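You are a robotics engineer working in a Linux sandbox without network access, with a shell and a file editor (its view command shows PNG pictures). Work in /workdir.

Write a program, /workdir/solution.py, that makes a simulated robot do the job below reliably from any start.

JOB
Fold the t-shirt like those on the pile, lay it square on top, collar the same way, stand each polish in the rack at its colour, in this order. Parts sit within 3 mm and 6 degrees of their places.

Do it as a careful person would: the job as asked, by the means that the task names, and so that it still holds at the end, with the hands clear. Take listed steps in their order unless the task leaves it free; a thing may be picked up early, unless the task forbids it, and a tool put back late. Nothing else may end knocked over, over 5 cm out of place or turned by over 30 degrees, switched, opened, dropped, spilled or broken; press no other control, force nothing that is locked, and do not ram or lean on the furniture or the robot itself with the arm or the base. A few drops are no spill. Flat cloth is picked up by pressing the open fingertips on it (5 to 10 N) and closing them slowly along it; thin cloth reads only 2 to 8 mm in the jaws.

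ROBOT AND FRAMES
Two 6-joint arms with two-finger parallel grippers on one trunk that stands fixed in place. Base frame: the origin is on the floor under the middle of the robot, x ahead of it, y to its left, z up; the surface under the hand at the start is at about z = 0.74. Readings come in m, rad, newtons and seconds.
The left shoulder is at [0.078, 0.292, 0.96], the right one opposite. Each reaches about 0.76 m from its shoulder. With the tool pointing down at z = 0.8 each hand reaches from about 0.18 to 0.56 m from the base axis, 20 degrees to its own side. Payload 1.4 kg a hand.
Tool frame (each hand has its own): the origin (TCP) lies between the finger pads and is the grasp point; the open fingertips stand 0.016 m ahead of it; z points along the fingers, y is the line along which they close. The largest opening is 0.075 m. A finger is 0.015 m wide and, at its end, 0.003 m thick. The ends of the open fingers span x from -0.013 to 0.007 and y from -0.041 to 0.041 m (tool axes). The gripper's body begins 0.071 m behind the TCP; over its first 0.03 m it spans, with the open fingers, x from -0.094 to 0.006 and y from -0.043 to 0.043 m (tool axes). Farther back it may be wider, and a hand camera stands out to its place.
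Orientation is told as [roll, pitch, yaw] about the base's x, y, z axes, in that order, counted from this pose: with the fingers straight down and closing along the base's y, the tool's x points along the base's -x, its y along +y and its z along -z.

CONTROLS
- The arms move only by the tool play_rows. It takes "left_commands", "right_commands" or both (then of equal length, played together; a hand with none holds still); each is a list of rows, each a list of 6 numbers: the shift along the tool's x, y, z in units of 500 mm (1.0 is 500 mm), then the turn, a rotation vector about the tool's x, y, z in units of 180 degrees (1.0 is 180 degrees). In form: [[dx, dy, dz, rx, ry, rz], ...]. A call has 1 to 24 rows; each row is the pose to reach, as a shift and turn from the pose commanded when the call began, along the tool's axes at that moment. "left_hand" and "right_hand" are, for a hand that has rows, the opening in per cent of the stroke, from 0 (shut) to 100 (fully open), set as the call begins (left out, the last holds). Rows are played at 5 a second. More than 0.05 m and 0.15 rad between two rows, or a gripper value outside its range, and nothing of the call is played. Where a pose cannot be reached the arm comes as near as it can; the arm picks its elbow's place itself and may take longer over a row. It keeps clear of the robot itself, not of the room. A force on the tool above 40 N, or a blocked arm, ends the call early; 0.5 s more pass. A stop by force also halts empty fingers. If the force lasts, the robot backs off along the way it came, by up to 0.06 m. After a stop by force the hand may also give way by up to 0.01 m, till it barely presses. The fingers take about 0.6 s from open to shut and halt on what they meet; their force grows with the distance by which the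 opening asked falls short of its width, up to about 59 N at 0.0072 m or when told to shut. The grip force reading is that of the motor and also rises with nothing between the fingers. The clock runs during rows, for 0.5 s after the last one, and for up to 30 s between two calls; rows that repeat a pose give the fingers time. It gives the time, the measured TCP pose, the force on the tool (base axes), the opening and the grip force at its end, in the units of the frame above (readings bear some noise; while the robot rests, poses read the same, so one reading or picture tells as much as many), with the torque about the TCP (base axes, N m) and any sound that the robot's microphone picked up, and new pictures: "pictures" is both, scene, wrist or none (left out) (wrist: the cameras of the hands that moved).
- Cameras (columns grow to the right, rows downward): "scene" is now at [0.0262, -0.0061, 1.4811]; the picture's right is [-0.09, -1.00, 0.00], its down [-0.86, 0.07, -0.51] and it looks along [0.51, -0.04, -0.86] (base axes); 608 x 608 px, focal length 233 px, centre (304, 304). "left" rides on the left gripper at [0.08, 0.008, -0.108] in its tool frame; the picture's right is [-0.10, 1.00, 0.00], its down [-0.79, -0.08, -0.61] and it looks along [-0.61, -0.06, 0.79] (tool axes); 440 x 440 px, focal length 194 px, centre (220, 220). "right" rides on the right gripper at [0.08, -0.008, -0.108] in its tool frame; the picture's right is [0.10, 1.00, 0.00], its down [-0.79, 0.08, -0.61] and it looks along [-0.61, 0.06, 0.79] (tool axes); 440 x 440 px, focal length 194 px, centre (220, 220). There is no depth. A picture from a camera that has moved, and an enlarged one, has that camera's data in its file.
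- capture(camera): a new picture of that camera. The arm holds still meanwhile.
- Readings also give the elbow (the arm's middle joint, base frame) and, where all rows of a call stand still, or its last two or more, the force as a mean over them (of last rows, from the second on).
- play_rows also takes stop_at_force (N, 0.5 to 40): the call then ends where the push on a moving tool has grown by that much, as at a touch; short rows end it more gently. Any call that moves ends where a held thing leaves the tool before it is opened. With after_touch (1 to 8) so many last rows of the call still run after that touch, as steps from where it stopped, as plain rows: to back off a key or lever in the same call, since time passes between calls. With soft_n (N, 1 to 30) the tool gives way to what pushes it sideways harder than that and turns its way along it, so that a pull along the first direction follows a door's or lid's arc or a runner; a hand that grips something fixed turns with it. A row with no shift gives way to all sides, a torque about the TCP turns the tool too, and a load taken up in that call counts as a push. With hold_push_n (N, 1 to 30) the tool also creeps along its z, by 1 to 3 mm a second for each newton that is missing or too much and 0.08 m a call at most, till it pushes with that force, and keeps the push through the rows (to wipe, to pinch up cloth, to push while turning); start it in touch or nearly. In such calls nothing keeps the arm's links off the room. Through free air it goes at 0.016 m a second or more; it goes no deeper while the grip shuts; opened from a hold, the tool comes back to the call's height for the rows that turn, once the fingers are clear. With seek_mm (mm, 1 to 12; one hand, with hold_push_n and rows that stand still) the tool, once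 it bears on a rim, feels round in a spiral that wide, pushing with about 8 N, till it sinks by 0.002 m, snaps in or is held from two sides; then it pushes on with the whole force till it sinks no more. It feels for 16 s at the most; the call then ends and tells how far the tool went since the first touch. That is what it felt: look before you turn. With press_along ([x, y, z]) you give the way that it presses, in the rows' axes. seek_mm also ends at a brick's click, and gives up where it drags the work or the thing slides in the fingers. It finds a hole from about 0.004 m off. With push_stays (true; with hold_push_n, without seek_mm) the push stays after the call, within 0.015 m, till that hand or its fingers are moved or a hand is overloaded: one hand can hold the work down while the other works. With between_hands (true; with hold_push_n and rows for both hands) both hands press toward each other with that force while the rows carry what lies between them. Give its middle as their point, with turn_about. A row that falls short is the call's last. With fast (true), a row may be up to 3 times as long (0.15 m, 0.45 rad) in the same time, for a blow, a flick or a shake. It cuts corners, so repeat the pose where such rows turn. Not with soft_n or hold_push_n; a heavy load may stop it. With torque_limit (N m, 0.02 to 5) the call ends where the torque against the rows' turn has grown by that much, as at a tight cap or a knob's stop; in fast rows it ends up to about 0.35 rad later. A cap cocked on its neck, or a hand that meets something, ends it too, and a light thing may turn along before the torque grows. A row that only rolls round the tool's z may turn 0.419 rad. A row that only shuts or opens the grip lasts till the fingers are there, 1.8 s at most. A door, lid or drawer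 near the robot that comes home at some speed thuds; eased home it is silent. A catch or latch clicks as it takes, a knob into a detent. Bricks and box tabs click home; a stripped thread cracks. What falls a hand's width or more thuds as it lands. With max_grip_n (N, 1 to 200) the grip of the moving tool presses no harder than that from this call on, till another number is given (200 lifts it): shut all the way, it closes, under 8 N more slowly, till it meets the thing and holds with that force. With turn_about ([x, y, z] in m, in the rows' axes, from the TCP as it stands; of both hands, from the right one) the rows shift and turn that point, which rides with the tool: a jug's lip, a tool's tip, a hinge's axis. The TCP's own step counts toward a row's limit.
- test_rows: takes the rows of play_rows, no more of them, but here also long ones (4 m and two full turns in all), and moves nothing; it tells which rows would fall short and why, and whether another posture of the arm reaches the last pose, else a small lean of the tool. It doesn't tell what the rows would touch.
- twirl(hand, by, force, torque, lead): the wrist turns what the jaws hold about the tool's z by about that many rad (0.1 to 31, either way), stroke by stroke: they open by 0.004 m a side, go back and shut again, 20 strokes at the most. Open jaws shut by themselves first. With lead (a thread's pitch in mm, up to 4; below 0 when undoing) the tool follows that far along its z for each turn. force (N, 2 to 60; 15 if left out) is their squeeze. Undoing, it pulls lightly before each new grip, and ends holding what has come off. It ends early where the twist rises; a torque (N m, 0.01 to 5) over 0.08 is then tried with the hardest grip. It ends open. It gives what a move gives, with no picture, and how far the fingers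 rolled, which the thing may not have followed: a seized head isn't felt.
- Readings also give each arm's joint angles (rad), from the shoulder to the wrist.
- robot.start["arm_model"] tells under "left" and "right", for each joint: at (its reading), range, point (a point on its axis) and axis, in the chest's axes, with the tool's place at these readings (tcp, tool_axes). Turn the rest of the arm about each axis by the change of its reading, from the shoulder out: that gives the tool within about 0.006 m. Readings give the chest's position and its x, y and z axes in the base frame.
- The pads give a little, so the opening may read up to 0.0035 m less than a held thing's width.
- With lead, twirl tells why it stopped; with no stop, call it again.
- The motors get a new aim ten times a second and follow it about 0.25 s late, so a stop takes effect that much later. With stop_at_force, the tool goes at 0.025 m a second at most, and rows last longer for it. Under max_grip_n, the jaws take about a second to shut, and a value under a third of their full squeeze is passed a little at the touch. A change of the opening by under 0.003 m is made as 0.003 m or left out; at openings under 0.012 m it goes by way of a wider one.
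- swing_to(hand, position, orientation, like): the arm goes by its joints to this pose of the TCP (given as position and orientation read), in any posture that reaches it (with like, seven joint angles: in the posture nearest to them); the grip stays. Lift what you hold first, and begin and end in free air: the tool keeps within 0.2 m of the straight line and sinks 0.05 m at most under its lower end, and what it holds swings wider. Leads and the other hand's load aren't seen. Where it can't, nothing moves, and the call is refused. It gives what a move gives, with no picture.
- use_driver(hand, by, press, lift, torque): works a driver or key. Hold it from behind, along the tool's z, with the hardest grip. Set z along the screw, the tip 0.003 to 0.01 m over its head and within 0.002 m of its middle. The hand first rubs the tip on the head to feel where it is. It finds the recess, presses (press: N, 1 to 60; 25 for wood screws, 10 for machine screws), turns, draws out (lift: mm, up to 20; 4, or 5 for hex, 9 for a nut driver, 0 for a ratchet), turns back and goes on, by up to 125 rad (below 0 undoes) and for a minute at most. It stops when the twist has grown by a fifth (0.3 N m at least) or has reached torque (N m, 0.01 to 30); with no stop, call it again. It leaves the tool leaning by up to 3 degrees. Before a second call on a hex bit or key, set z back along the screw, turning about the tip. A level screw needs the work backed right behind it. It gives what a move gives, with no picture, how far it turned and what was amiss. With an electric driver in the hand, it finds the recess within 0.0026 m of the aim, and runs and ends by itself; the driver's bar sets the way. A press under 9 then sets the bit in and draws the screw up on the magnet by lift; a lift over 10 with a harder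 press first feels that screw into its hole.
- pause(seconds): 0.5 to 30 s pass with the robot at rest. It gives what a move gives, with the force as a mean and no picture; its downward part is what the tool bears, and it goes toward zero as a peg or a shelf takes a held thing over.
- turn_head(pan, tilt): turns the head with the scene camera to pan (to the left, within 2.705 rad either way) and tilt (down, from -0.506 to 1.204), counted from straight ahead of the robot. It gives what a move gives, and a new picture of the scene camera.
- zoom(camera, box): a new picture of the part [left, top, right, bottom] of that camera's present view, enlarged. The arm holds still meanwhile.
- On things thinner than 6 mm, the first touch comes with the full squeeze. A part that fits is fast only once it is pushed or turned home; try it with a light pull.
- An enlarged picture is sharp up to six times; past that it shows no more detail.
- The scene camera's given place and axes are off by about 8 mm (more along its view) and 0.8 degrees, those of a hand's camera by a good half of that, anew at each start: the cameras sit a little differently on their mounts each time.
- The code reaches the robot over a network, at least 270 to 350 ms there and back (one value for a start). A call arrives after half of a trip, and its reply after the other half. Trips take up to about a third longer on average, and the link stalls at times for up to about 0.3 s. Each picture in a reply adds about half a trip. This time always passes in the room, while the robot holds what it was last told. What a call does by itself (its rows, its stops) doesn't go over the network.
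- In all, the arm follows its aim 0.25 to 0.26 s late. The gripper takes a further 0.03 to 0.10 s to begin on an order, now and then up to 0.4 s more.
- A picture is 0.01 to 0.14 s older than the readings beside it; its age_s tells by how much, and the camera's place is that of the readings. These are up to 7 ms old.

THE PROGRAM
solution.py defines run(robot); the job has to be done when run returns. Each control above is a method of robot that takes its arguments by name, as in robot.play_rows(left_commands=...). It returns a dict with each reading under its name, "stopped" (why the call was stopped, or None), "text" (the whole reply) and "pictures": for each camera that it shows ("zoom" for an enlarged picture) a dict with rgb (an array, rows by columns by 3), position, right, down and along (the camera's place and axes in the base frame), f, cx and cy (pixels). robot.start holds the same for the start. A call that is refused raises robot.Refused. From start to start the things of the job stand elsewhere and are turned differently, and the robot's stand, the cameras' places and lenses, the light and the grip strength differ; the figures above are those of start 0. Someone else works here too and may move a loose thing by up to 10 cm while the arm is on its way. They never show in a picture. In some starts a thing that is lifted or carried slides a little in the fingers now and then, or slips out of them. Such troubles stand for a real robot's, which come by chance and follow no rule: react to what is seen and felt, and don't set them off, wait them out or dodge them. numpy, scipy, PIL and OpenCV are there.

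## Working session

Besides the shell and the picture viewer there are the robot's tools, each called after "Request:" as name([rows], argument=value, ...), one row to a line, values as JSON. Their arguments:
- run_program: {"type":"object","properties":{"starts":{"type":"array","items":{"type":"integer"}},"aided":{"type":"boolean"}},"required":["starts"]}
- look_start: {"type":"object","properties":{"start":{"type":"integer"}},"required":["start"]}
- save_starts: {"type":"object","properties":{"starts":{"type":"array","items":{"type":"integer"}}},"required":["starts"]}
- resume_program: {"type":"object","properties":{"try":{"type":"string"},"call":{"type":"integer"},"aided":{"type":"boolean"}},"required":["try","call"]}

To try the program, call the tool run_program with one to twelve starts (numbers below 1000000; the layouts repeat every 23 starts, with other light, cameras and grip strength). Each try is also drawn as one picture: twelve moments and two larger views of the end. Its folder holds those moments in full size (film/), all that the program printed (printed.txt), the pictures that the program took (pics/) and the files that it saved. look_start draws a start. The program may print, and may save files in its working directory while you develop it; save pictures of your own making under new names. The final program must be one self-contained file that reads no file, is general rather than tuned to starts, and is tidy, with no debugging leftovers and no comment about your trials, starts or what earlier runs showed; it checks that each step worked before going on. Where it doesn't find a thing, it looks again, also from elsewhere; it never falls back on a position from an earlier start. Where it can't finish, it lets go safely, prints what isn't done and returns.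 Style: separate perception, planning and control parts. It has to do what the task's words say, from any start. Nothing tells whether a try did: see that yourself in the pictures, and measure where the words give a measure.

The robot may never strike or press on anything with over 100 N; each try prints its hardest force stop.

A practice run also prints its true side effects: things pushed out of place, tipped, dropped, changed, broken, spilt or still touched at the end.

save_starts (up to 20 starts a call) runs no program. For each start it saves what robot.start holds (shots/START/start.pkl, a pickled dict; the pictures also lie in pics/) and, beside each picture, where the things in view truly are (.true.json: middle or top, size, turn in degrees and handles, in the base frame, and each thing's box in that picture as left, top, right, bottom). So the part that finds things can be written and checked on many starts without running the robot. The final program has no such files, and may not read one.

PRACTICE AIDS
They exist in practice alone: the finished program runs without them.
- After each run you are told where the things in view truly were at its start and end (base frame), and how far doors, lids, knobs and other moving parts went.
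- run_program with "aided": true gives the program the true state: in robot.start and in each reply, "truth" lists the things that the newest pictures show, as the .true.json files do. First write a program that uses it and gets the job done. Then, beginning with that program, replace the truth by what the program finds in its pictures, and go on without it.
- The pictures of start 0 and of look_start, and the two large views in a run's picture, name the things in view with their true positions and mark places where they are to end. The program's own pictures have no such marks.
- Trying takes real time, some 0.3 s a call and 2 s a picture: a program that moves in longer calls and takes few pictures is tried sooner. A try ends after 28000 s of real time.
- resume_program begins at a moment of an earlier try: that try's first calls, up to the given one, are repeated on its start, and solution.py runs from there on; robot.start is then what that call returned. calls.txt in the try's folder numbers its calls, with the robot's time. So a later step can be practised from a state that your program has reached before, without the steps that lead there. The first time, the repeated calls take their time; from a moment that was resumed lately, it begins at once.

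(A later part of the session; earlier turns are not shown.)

```bash
cd /workdir; cat lib1.py; echo -----; cat t3.py; echo ----; cat t7.py; cat fake.py
```

```text
import numpy as np, pickle, time, cv2
from scipy.spatial.transform import Rotation as Rot
from scipy import ndimage as ndi
np.set_printoptions(precision=4,suppress=True,linewidth=200)
R0=np.diag([-1.,1,-1]); TZ=0.74; H=['left','right']; UP=np.array([0,0,1.])
_print=print
def print(*a):
    with open('log.txt','a') as f: _print(*a,file=f)
BASE={'left':np.array([0.06,0.3]),'right':np.array([0.06,-0.3])}
def rpy2R(o): return Rot.from_euler('xyz',o).as_matrix()@R0
def unit(a): return np.array([np.cos(np.radians(a)),np.sin(np.radians(a))])
def ang(v): return np.degrees(np.arctan2(v[1],v[0]))
def plane(side,p): return ang(np.asarray(p)[:2]-BASE[side])
def att(az,tilt,yaw=None):
    """tool tilted toward azimuth az; yaw = heading before the tilt"""
    if yaw is None: yaw=az
    return Rot.from_euler('ZYZ',[az,-tilt,yaw-az],degrees=True).as_matrix()@R0
TIP=0.016
def params(side,p,R):
    x,z=R[:,0],R[:,2]
    K=np.asarray(p)-0.044*x-(0.166+TIP)*z
    d=K[:2]-BASE[side]; a=np.arctan2(d[1],d[0])
    er=np.array([np.cos(a),np.sin(a),0]); et=np.array([-np.sin(a),np.cos(a),0])
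    lean=np.arctan2(z@er,-z[2]); q5=np.arcsin(np.clip(z@et,-1,1))
    ax=-(np.cos(lean)*er+np.sin(lean)*UP)
    return np.array([a,np.hypot(*d),K[2],lean,q5,np.arctan2(-np.cross(ax,x)@z,ax@x)])
def fromparams(side,u):
    a,r,kz,lean,q5,q6=u
    er=np.array([np.cos(a),np.sin(a),0]); et=np.array([-np.sin(a),np.cos(a),0])
    z0=np.sin(lean)*er-np.cos(lean)*UP; ax=-(np.cos(lean)*er+np.sin(lean)*UP)
    z=np.cos(q5)*z0+np.sin(q5)*et
    x=np.cos(q6)*ax-np.sin(q6)*np.cross(z,ax)
    return np.r_[BASE[side]+r*er[:2],kz]+0.044*x+(0.166+TIP)*z,np.stack([x,np.cross(z,x),z],1)
def joints(side,p,R):
    a,r,kz,lean,q5,q6=params(side,p,R)
    wr=r-0.074*np.sin(lean)-0.02; wz=kz+0.074*np.cos(lean)-0.96
    D=np.hypot(wr,wz); L1,L2=0.264,0.2523
    q1=np.arctan2(wr,wz)-np.arccos(np.clip((L1*L1+D*D-L2*L2)/(2*L1*D),-1,1))
    q3=1.8108-q1-np.arctan2(wz-L1*np.cos(q1),wr-L1*np.sin(q1))
    return D,a,q1,q3,np.pi-lean-q1-q3,q5,q6
def okpose(side,p,R,dmax=0.5):
    D,a,q1,q3,q4,q5,q6=joints(side,p,R)
    return D<dmax and abs(q4)<1.4 and q3<2.9 and abs(q6)<2.0 and abs(q5)<1.4
def auto(side,p,yaw=None,az=None,lo=0,dmax=0.5):
    p=np.array(p,float)
    if az is None: az=plane(side,p)
    for t in np.arange(lo,100,1.0):
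        R=att(az,t,yaw)
        if okpose(side,p,R,dmax): return p,R
    print('UNREACH',side,p,yaw); return p,att(az,75,yaw)
def proj(p,P):
    d=np.asarray(P,float)-p['position']; z=d@p['along']
    return np.stack([p['cx']+p['f']*(d@p['right'])/z,p['cy']+p['f']*(d@p['down'])/z],-1)
class Bot:
    """poses are those of the fingertips"""
    def __init__(s,robot):
        s.r=robot; s.last=robot.start; s.cmd={h:s.meas(h) for h in BASE}; s.off=np.zeros(2)
    def meas(s,h):
        R=rpy2R(s.last[h+'_orientation']); return np.array(s.last[h+'_position'])+TIP*R[:,2],R
    def log(s,tag,hs):
        r=s.last
        for h in hs:
            p,R=s.meas(h); cp,cR=s.cmd[h]
            print(f"{r['clock']:6.1f} {tag} {h[0]} p",p,'err',np.round(1000*(p-cp),1),'rot',np.round(Rot.from_matrix(R@cR.T).as_rotvec(degrees=True),1),'F',r[h+'_ft_force'],'gap',r[h+'_finger_gap'],r[h+'_finger_force'],r['stopped'] or '')
    def rows(s,poses,tag='',grip=None,**kw):
        a={}
        for h,L in poses.items():
            p0,Q=s.cmd[h]
            a[h+'_commands']=[[float(v) for v in np.r_[Q.T@(p-TIP*R[:,2]-p0+TIP*Q[:,2])/0.5,Rot.from_matrix(Q.T@R).as_rotvec()/np.pi]] for p,R in L]
            if grip and h in grip: a[h+'_hand']=float(min(100,grip[h]/0.75))
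        s.last=s.r.play_rows(**a,**kw)
        for h,L in poses.items(): s.cmd[h]=L[-1]
        s.log(tag,poses)
        std=('clock','left_','right_','chest','head pan','left joints allow','right joints allow','truth','pictures')
        extra=[l for l in s.last['text'].split('\n') if not l.startswith(std)]
        if extra: print('    TEXT',extra)
        s.short=bool(s.last['stopped']) or 'out of reach' in s.last['text']
        if s.short:
            for h in poses: s.cmd[h]=s.meas(h)
        return s.last
    def move(s,way,tag='',step=0.03,turn=0.13,grip=None,**kw):
        out={h:[] for h in way}; prev={h:s.cmd[h] for h in way}
        for k in range(len(next(iter(way.values())))):
            n=1; T={}
            for h in way:
                p,R=way[h][k]; p=np.array(p,float); R=prev[h][1] if R is None else R; T[h]=(p,R)
                n=max(n,int(np.ceil(np.linalg.norm(p-prev[h][0])/min(step,0.047))),int(np.ceil(Rot.from_matrix(R@prev[h][1].T).magnitude()/turn)))
            for h in way:
                p,R=T[h]; rv=Rot.from_matrix(R@prev[h][1].T).as_rotvec()
                for i in range(1,n+1): out[h].append((prev[h][0]+(p-prev[h][0])*i/n,Rot.from_rotvec(rv*i/n).as_matrix()@prev[h][1]))
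                prev[h]=(p,R)
        N=len(next(iter(out.values())))
        for i in range(0,N,24):
            k2=dict(kw)
            if i+24<N: k2.pop('pictures',None)
            r=s.rows({h:L[i:i+24] for h,L in out.items()},tag,grip if i==0 else None,**k2)
            if r['stopped'] and tag in('lay','lift') and min(s.cmd[h][0][2] for h in out)>0.85:
                import re; k=int(re.search(r'row (\d+)',r['stopped']).group(1))
                return s.move({h:L[i+k:] for h,L in out.items()},tag+'2',step,turn,**kw)
            if s.short: break
        return r
    def hold(s,hs,n,tag='hold',**kw): return s.rows({h:[s.cmd[h]]*n for h in hs},tag,**kw)
    def truth(s,name='green t-shirt'): return [t for t in s.last.get('truth',[]) if t['name']==name]
    def look(s,c=(0.46,-0.27,0.74),k=0.55):
        half=int(k*s.cam['f'])
        u,v=proj(s.cam,c); u=np.clip(u,half,608-half); v=np.clip(v,half,608-half)
        r=s.r.zoom(camera='scene',box=[int(u-half),int(v-half),int(u+half),int(v+half)]); s.seen=r.get('truth',[])
        for t in s.seen:
            if t['name']=='green t-shirt': print('   truth',{k:v for k,v in t.items() if k not in('name','box','corners')})
        p=dict(r['pictures']['zoom']); p['position']=np.array(p['position'])+np.r_[s.off,0]
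        return p
def path(b,goal,step=0.045):
    L={h:(params(h,*b.cmd[h]),params(h,np.array(p,float),R)) for h,(p,R) in goal.items()}
    for n in range(1,80):
        W={h:[fromparams(h,u0+(u1-u0)*i/n) for i in range(n+1)] for h,(u0,u1) in L.items()}
        if all(np.linalg.norm(w[i+1][0]-w[i][0])<step and Rot.from_matrix(w[i+1][1]@w[i][1].T).magnitude()<0.14 for w in W.values() for i in range(n)): break
    return {h:w[1:] for h,w in W.items()}
def travel(b,goal,tag='travel',step=0.045,then=None,**kw):
    W=path(b,goal,step)
    if then: W={h:W[h]+then[h] for h in W}
    return b.move(W,tag,step=0.047,turn=0.145,**kw)
def topview(p,x0=0.1,x1=0.85,y0=-0.8,y1=0.2,res=0.0015,z=0.745):
    X,Y=np.meshgrid(np.arange(x1,x0,-res),np.arange(y1,y0,-res),indexing='ij')
    uv=proj(p,np.stack([X,Y,X*0+z],-1)).astype(np.float32)
    return cv2.remap(p['rgb'],uv[...,0],uv[...,1],cv2.INTER_LINEAR),X,Y
def green(im):
    f=im.astype(np.float32)
    return (f[...,1]-f[...,0]>0.09*f.sum(-1)+2)&(f[...,1]>f[...,2]+2)
def blob(p,near,z):
    im,X,Y=topview(p,z=z); m=ndi.binary_opening(ndi.binary_fill_holes(green(im)),iterations=2)
    lab,n=ndi.label(m); best=None
    for i in range(1,n+1):
        k=lab==i
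        if k.sum()<3000: continue
        P=np.c_[X[k],Y[k]]; d=np.linalg.norm(P.mean(0)-near)
        if best is None or d<best[0]: best=(d,P)
    return best[1]
def snap(b,name,z=0.745):
    p=b.look(); im=topview(p,z=z)[0]
    for x in np.arange(0.1,0.81,0.1):
        for y in np.arange(-0.8,0.21,0.1): cv2.circle(im,(int((0.2-y)/0.0015),int((0.85-x)/0.0015)),2,(255,0,0) if abs(y)<1e-6 or abs(x-0.5)<1e-6 else (255,255,0),-1)
    cv2.imwrite(name+'.png',im[...,::-1]); return p
def rect(P,guess):
    (cx,cy),(w,l),a=cv2.minAreaRect((P*1000).astype(np.float32))
    a=guess+(a-guess+45)%90-45
    u,n=unit(a),unit(a+90); s=P@u; o=P@n
    return a,u,n,s,o
def variant(robot,starts):
    for i,s in enumerate(starts):
        if abs(robot.start['left_position'][0]-KEYS[s][0])+abs(robot.start['left_position'][1]-KEYS[s][1])<0.002: return i
    return 0
def rsz(b,hs):
    for h in hs: b.cmd[h]=(b.meas(h)[0]-[0,0,0.002],b.cmd[h][1])
def squeeze(b,h,force=6,rows=6,pics=None):
    R=b.cmd[h][1]; z=R[:,2]; t=np.hypot(z[0],z[1])
    d=-UP-0.75*np.r_[z[:2],0]; d=[float(v) for v in R.T@d/np.linalg.norm(d)]
    b.hold([h],rows,'press',hold_push_n=force,press_along=d)
    b.hold([h],1,'pinch',hold_push_n=force,press_along=d,grip={h:0},**({'pictures':pics} if pics else {}))
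    return R@np.array(d)
-----
import solution as S,numpy as np,sv2,time
from solution import *
for s in range(23):
    t0=time.time()
    d=sv2.S[s][0]['pictures']['scene']; p=Picture(d)
    tc=np.nanmedian(p.colours(at_height(grid(Frame((0.55,-0.1),0),0.3,0.6,0.01),TABLE)).reshape(-1,3),0)
    p=Picture(d,tc); e=camera_error(p); t1=time.time()
    z=Picture(sv2.S[s][1]['pictures']['zoom'],tc).corrected(e)
    G=find_garments(z,(0.5,-0.14),(0.36,0.4),CLOTH_TOP); g=max(G,key=lambda g:g.area); sh=Shirt(z,g); t2=time.time()
    t=sv2.S[s][0]['truth'][0]
    out=[s,(1000*(sh.frame.origin-[t['own_corners'][0][0],t['centre'][1]])).round(1),round(sh.frame.angle,1),np.round([sh.width,sh.span,sh.length,sh.shoulder,*sh.emblem],3)]
    z=Picture(sv2.S[s][2]['pictures']['zoom'],tc).corrected(e)
    G=find_garments(z,(0.43,-0.55),(0.25,0.25),PILE_TOP-0.003); g=max(G,key=lambda g:g.emblem_area)
    f,sc=find_print(z,sh.pattern,g.emblem,PILE_TOP-0.003,range(0,360,6)); T=sv2.things(s,'folded')
    if T:
        tf=Frame(T[-1]['centre'],T[-1]['yaw']+90); out+=[(1000*tf.to_local(f.origin)).round(1),round(wrap(f.angle-tf.angle),1)]
    print(*out,round(sc,3),round(g.emblem_area,4),f.moved(0.046,-0.003),np.round([t1-t0,t2-t1,time.time()-t2],2))
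----
import numpy as np,pickle,sys,time,sv2
from solution import *
W=pickle.load(open('wristfit.pkl','rb')); starts=[0,23,46,69,1,47]
def tcol(d):
    p=Picture(d); c=p.colours(at_height(grid(Frame((0.5,-0.1),0),0.3,0.55,0.01),TABLE)).reshape(-1,3); c=c[np.isfinite(c[:,0])]; c=c[(c[:,0]>c[:,1]*0.95)&(c[:,0]>90)]
    return np.median(c,0)
for s in starts:
    lay=s%23; tc=tcol(sv2.S[lay][0]['pictures']['scene']); z=Picture(sv2.pic(lay,1),tc)
    sh=Shirt(z,max(find_garments(z,(0.5,-0.14),(0.36,0.4),CLOTH_TOP),key=lambda g:g.area)); T=Target(z,sh)
    D=pickle.load(open(f'runs/022_start{s}/wrist.pkl','rb'))[1:]
    for h,k0 in (('left',0),('right',10)):
        tc=tcol(D[k0][1]['pictures'][h]); V=[((W[s,k0+k][1],W[s,k0+k][2]),Picture(D[k0+k][1]['pictures'][h],tc)) for k in range(10)]
        res=[]
        for use in ((0,3,5,6,8),range(10)):
            t0=time.time(); arm,sc=calibrated(h,[V[k] for k in use],T); dt=time.time()-t0
            E=np.array([arm.camera_error(V[k][0],V[k][1].position)[:3]+V[k][1].position-W[s,k0+k][5] for k in range(10)])
            A0=Arm(h); G={'left':[((0.426,0.042,0.745),-110,20*unit(-110)),((0.36,-0.25,1.17),-102,(0,0)),((0.53,-0.28,1.0),-102,(0,0)),((0.32,-0.24,0.8),-102,(0,0)),((0.66,0.28,0.8),0,(0,0))],'right':[((0.365,-0.127,0.745),70,20*unit(70)),((0.32,-0.43,1.17),70,(0,0)),((0.49,-0.46,1.0),70,(0,0)),((0.29,-0.42,0.8),70,(0,0)),((0.45,-0.66,0.75),-90,(0,0))]}[h]
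            res.append([arm.true(A0.nearest(*g))[0]-g[0] for g in G])
            if len(use)==5: print(s,h,round(sc,2),round(dt,1),'resid',(1000*length(E)).round().astype(int),np.degrees(arm.error[:6]).round(1),(1000*arm.error[6:13]).round().astype(int))
        print('     ',*[(1000*v).round().astype(int) for v in res[0]],'|diff',(1000*length(np.array(res[0])-res[1])).round().astype(int))
"""kinematic dry run of solution.py: checks row limits and reach"""
import numpy as np, pickle, sys, os, importlib, traceback
from scipy.spatial.transform import Rotation as Rot
import lib1 as L, surv
class Fake:
    class Refused(Exception): pass
    def __init__(s,start):
        s.start=pickle.load(open(f'/workdir/shots/{start}/start.pkl','rb')); s.sv=surv.load()[start%23]
        s.start['truth']=s.sv[0]['truth']
        s.p={h:(np.array(s.start[h+'_position']),L.rpy2R(s.start[h+'_orientation'])) for h in L.H}; s.t=0; s.gap={h:0.075 for h in L.H}
    def rep(s,**k):
        d={'clock':s.t,'stopped':None,'text':'clock','truth':s.sv[0]['truth'],'pictures':{}}
        for h in L.H:
            p,R=s.p[h]; d[h+'_position']=p; d[h+'_orientation']=Rot.from_matrix(R@L.R0).as_euler('xyz'); d[h+'_ft_force']=[0,0,0]; d[h+'_finger_gap']=max(0.004,s.gap[h]); d[h+'_finger_force']=0
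        d.update(k); return d
    def turn_head(s,**k): return s.rep(pictures=s.sv[0]['pictures'])
    def zoom(s,**k): return s.rep(pictures={'zoom':s.sv[0]['pictures']['scene']})
    def play_rows(s,**k):
        for h in L.H:
            if h+'_commands' not in k: continue
            p0,Q=s.p[h]; prev=(p0,Q); n=len(k[h+'_commands']); assert 1<=n<=24
            if h+'_hand' in k: s.gap[h]=k[h+'_hand']*0.00075
            bad=[]
            for r in k[h+'_commands']:
                p=p0+Q@np.array(r[:3])*0.5; R=Q@Rot.from_rotvec(np.array(r[3:])*np.pi).as_matrix(); m=3 if k.get('fast') else 1
                assert np.linalg.norm(p-prev[0])<=0.05*m and Rot.from_matrix(R@prev[1].T).magnitude()<=0.15*m,'row too long'
                tp=p+L.TIP*R[:,2]; D,a,q1,q3,q4,q5,q6=j=L.joints(h,tp,R); cam=p+R@[0.08,0,-0.108]
                if D>0.513 or abs(q4)>1.5 or abs(q6)>2.04 or abs(q5)>1.5 or D<0.2 or cam[2]<0.765: bad.append((np.round(tp,3),np.round(j,2),round(cam[2],3)))
                prev=(p,R)
            if bad: print('  t',round(s.t,1),h,len(bad),bad[-1])
            s.p[h]=prev
        s.t+=n*0.2+0.9; return s.rep()
if __name__=='__main__':
    os.chdir('/tmp'); sys.path.insert(0,'/workdir'); import solution
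    for st in map(int,sys.argv[1:]):
        open('log.txt','w'); f=Fake(st); print('start',st)
        if hasattr(solution,'strip'):
            x0=f.start['truth'][0]['own_corners'][0][0]
            solution.strip=lambda b,M,phi,n:(phi,M+0.1075*L.unit(phi+90),M-0.1075*L.unit(phi+90))
            solution.packet=lambda b,near,psi,n:(psi,near,near)
        try: solution.run(f)
        except Exception: traceback.print_exc()
        print('  time',round(f.t),[l for l in open('log.txt') if 'UNREACH' in l][:3]); print(*[l for l in open('log.txt') if 'PLAN' in l])
```

View /workdir/start0/pics/000_scene.png

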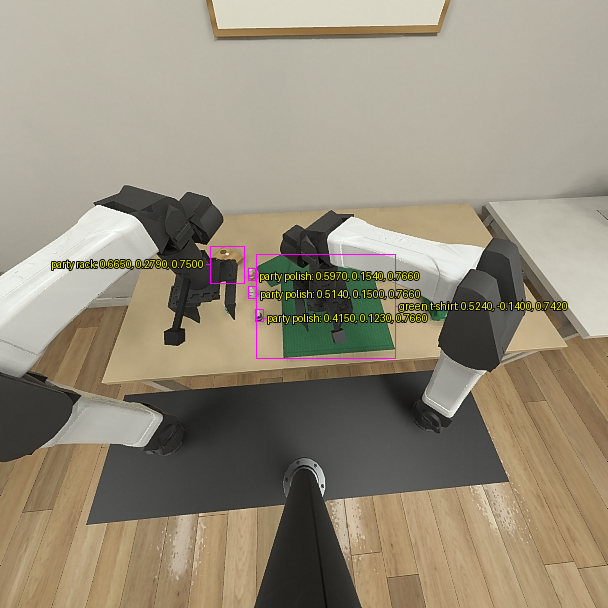

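```bash
cd /workdir; ls runs | sed 's/_start.*//' | sort | uniq -c; ls runs/019_start0 runs/020_start0 runs/018_start0; cat f6.py | tail -32; cat mont.py
```

```text
      1 002
      1 004
      1 005
      6 006
     12 007
      5 008
      4 009
      6 011
      6 012
      6 013
     12 014
     12 015
      2 016
     12 017
     12 018
     12 019
     12 020
      4 021
      6 022
runs/018_start0:
calls.txt
film
film.png
log.txt
pics
printed.txt
solution.py

runs/019_start0:
b_staged.png
c_laid.png
calls.txt
d_end.png
film
film.png
log.txt
pics
printed.txt
solution.py

runs/020_start0:
a_half.png
b_after.png
calls.txt
film
film.png
log.txt
pics
printed.txt
solution.py
        L.append(two(P+s0*U+o*Nn,z0+z,ps,tl*max(t,0),1,36))
    go(b,L,'lay',step=0.035,turn=0.14)
    b.move({h:[b.cmd[h]]*2+[(b.cmd[h][0]-0.04*b.cmd[h][1][:,2]+[0,0,0.005],None),lean_ok(h,b.cmd[h][0]-0.07*b.cmd[h][1][:,2]+[0,0,0.06],b.cmd[h][1])] for h in H},'away',step=0.045,grip={h:30 for h in H})
def run(robot):
    S=[0,23,46,69,92,115,138,161,47,70,93,116]
    V=variant(robot,S); print('V',V)
    b=Bot(robot); fk=type(robot).__name__=='Fake'
    t=b.truth()[0]; c=t['centre'][1]; x0=t['own_corners'][0][0]
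    b.last=robot.turn_head(pan=-0.3,tilt=1.0); b.cam=b.last['pictures']['scene']
    travel(b,CLEAR,'clear')
    P=blob(b.look(),[0.5,c],0.743); b.off=np.array([x0+0.262,c])-P.mean(0); print('off',b.off)
    home=pile(b)
    #  stage ins        sm    T     a   wl wr  dn    df   lyaw tl  W
    K=[(1,(0.03,0.03),0.245,0.27,-18,55,60,0.015,0.022,0,25,0.21),(0,(0.03,0.03),0.245,0.255,-18,55,60,0.015,0.022,0,25,0.21),
       (1,(0.045,0.045),0.245,0.27,-18,70,70,0.02,0.03,0,0,0.21),(0,(0.075,0.075),0.245,0.27,-18,70,70,0.02,0.015,0,25,0.20),
       (1,(0.03,0.03),0.235,0.26,-12,45,50,0.012,0.03,0,35,0.20),(0,(0.02,0.02),0.25,0.29,-12,55,70,0.012,0.022,-90,25,0.20),
       (1,(0.045,0.03),0.24,0.25,-18,55,60,0.015,0.022,-90,25,0.20),(0,(0.045,0.045),0.24,0.24,-18,65,65,0.025,0.035,0,0,0.21),
       (1,(0.03,0.03),0.245,0.27,-18,55,60,0.015,0.022,0,25,0.21),(0,(0.045,0.045),0.245,0.26,-18,70,70,0.02,0.022,0,25,0.20),
       (1,(0.04,0.04),0.24,0.26,-12,65,65,0.018,0.03,0,25,0.20),(0,(0.03,0.03),0.24,0.28,-12,45,50,0.015,0.015,0,0,0.20)][V]
    print('{',K); st,ins,sm,T,a,wl,wr,dn,df,lyaw,tl,W=K
    Cs=np.array([0.54,c-0.015])
    halffold(b,x0,c,Cs,a,ins,sm,T); travel(b,CLEAR,'clear')
    if fk: a,F,N=a,Cs-0.122*unit(a),Cs+0.117*unit(a)
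    else: a,F,N=halfpose(b,Cs,a,'a_half')
    if st:
        P,ps=shove(b,(0.385,-0.42),-63,0.015,5,False); z0=0.781; travel(b,{'right':CLEAR['right']},'clear'); snap(b,'b_staged',0.76)
    else: P,ps,z0=np.array([0.40,-0.27]),-60,0.74
    sidefold(b,a,F,N,P,ps,z0,W,wl,wr,dn,df,lyaw,tl)
    travel(b,{'left':CLEAR['left']},'clear'); travel(b,{'right':CLEAR['right']},'clear')
    snap(b,'c_laid',z0+0.02); b.look(np.r_[P,z0],0.25)
    if st:
        shove(b,*home,0.008,3,True,3); travel(b,{'right':CLEAR['right']},'clear'); snap(b,'d_end',0.8); b.look(np.r_[home[0],z0],0.25)
import sys
from PIL import Image, ImageDraw
import os
def mont(files,out,cols=3,size=None):
    ims=[Image.open(f).convert('RGB') for f in files]
    if size: ims=[i.resize((size,int(size*i.height/i.width)),Image.LANCZOS) for i in ims]
    w=max(i.width for i in ims);h=max(i.height for i in ims)
    rows=(len(ims)+cols-1)//cols
    M=Image.new('RGB',(w*min(cols,len(ims)),h*rows))
    for k,(i,f) in enumerate(zip(ims,files)):
        ImageDraw.Draw(i).text((3,3),f.replace('runs/','').replace('pics/',''),fill=(255,0,0))
        M.paste(i,(k%cols*w,k//cols*h))
    M.save(out)
if __name__=='__main__':
    mont(sys.argv[3:],'/workdir/m.png',int(sys.argv[1]),int(sys.argv[2]) or None)
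```

```bash
cd /workdir; python3 mont.py 4 380 $(for s in 0 23 46 69 92 115 138 161 47 70 93 116; do echo runs/020_start$s/a_half.png; done); cp m.png m0.png;  python3 mont.py 4 380 $(for s in 0 23 46 69 92 115 138 161 47 70 93 116; do echo runs/019_start$s/c_laid.png; done)
```

```text
(no output)
```

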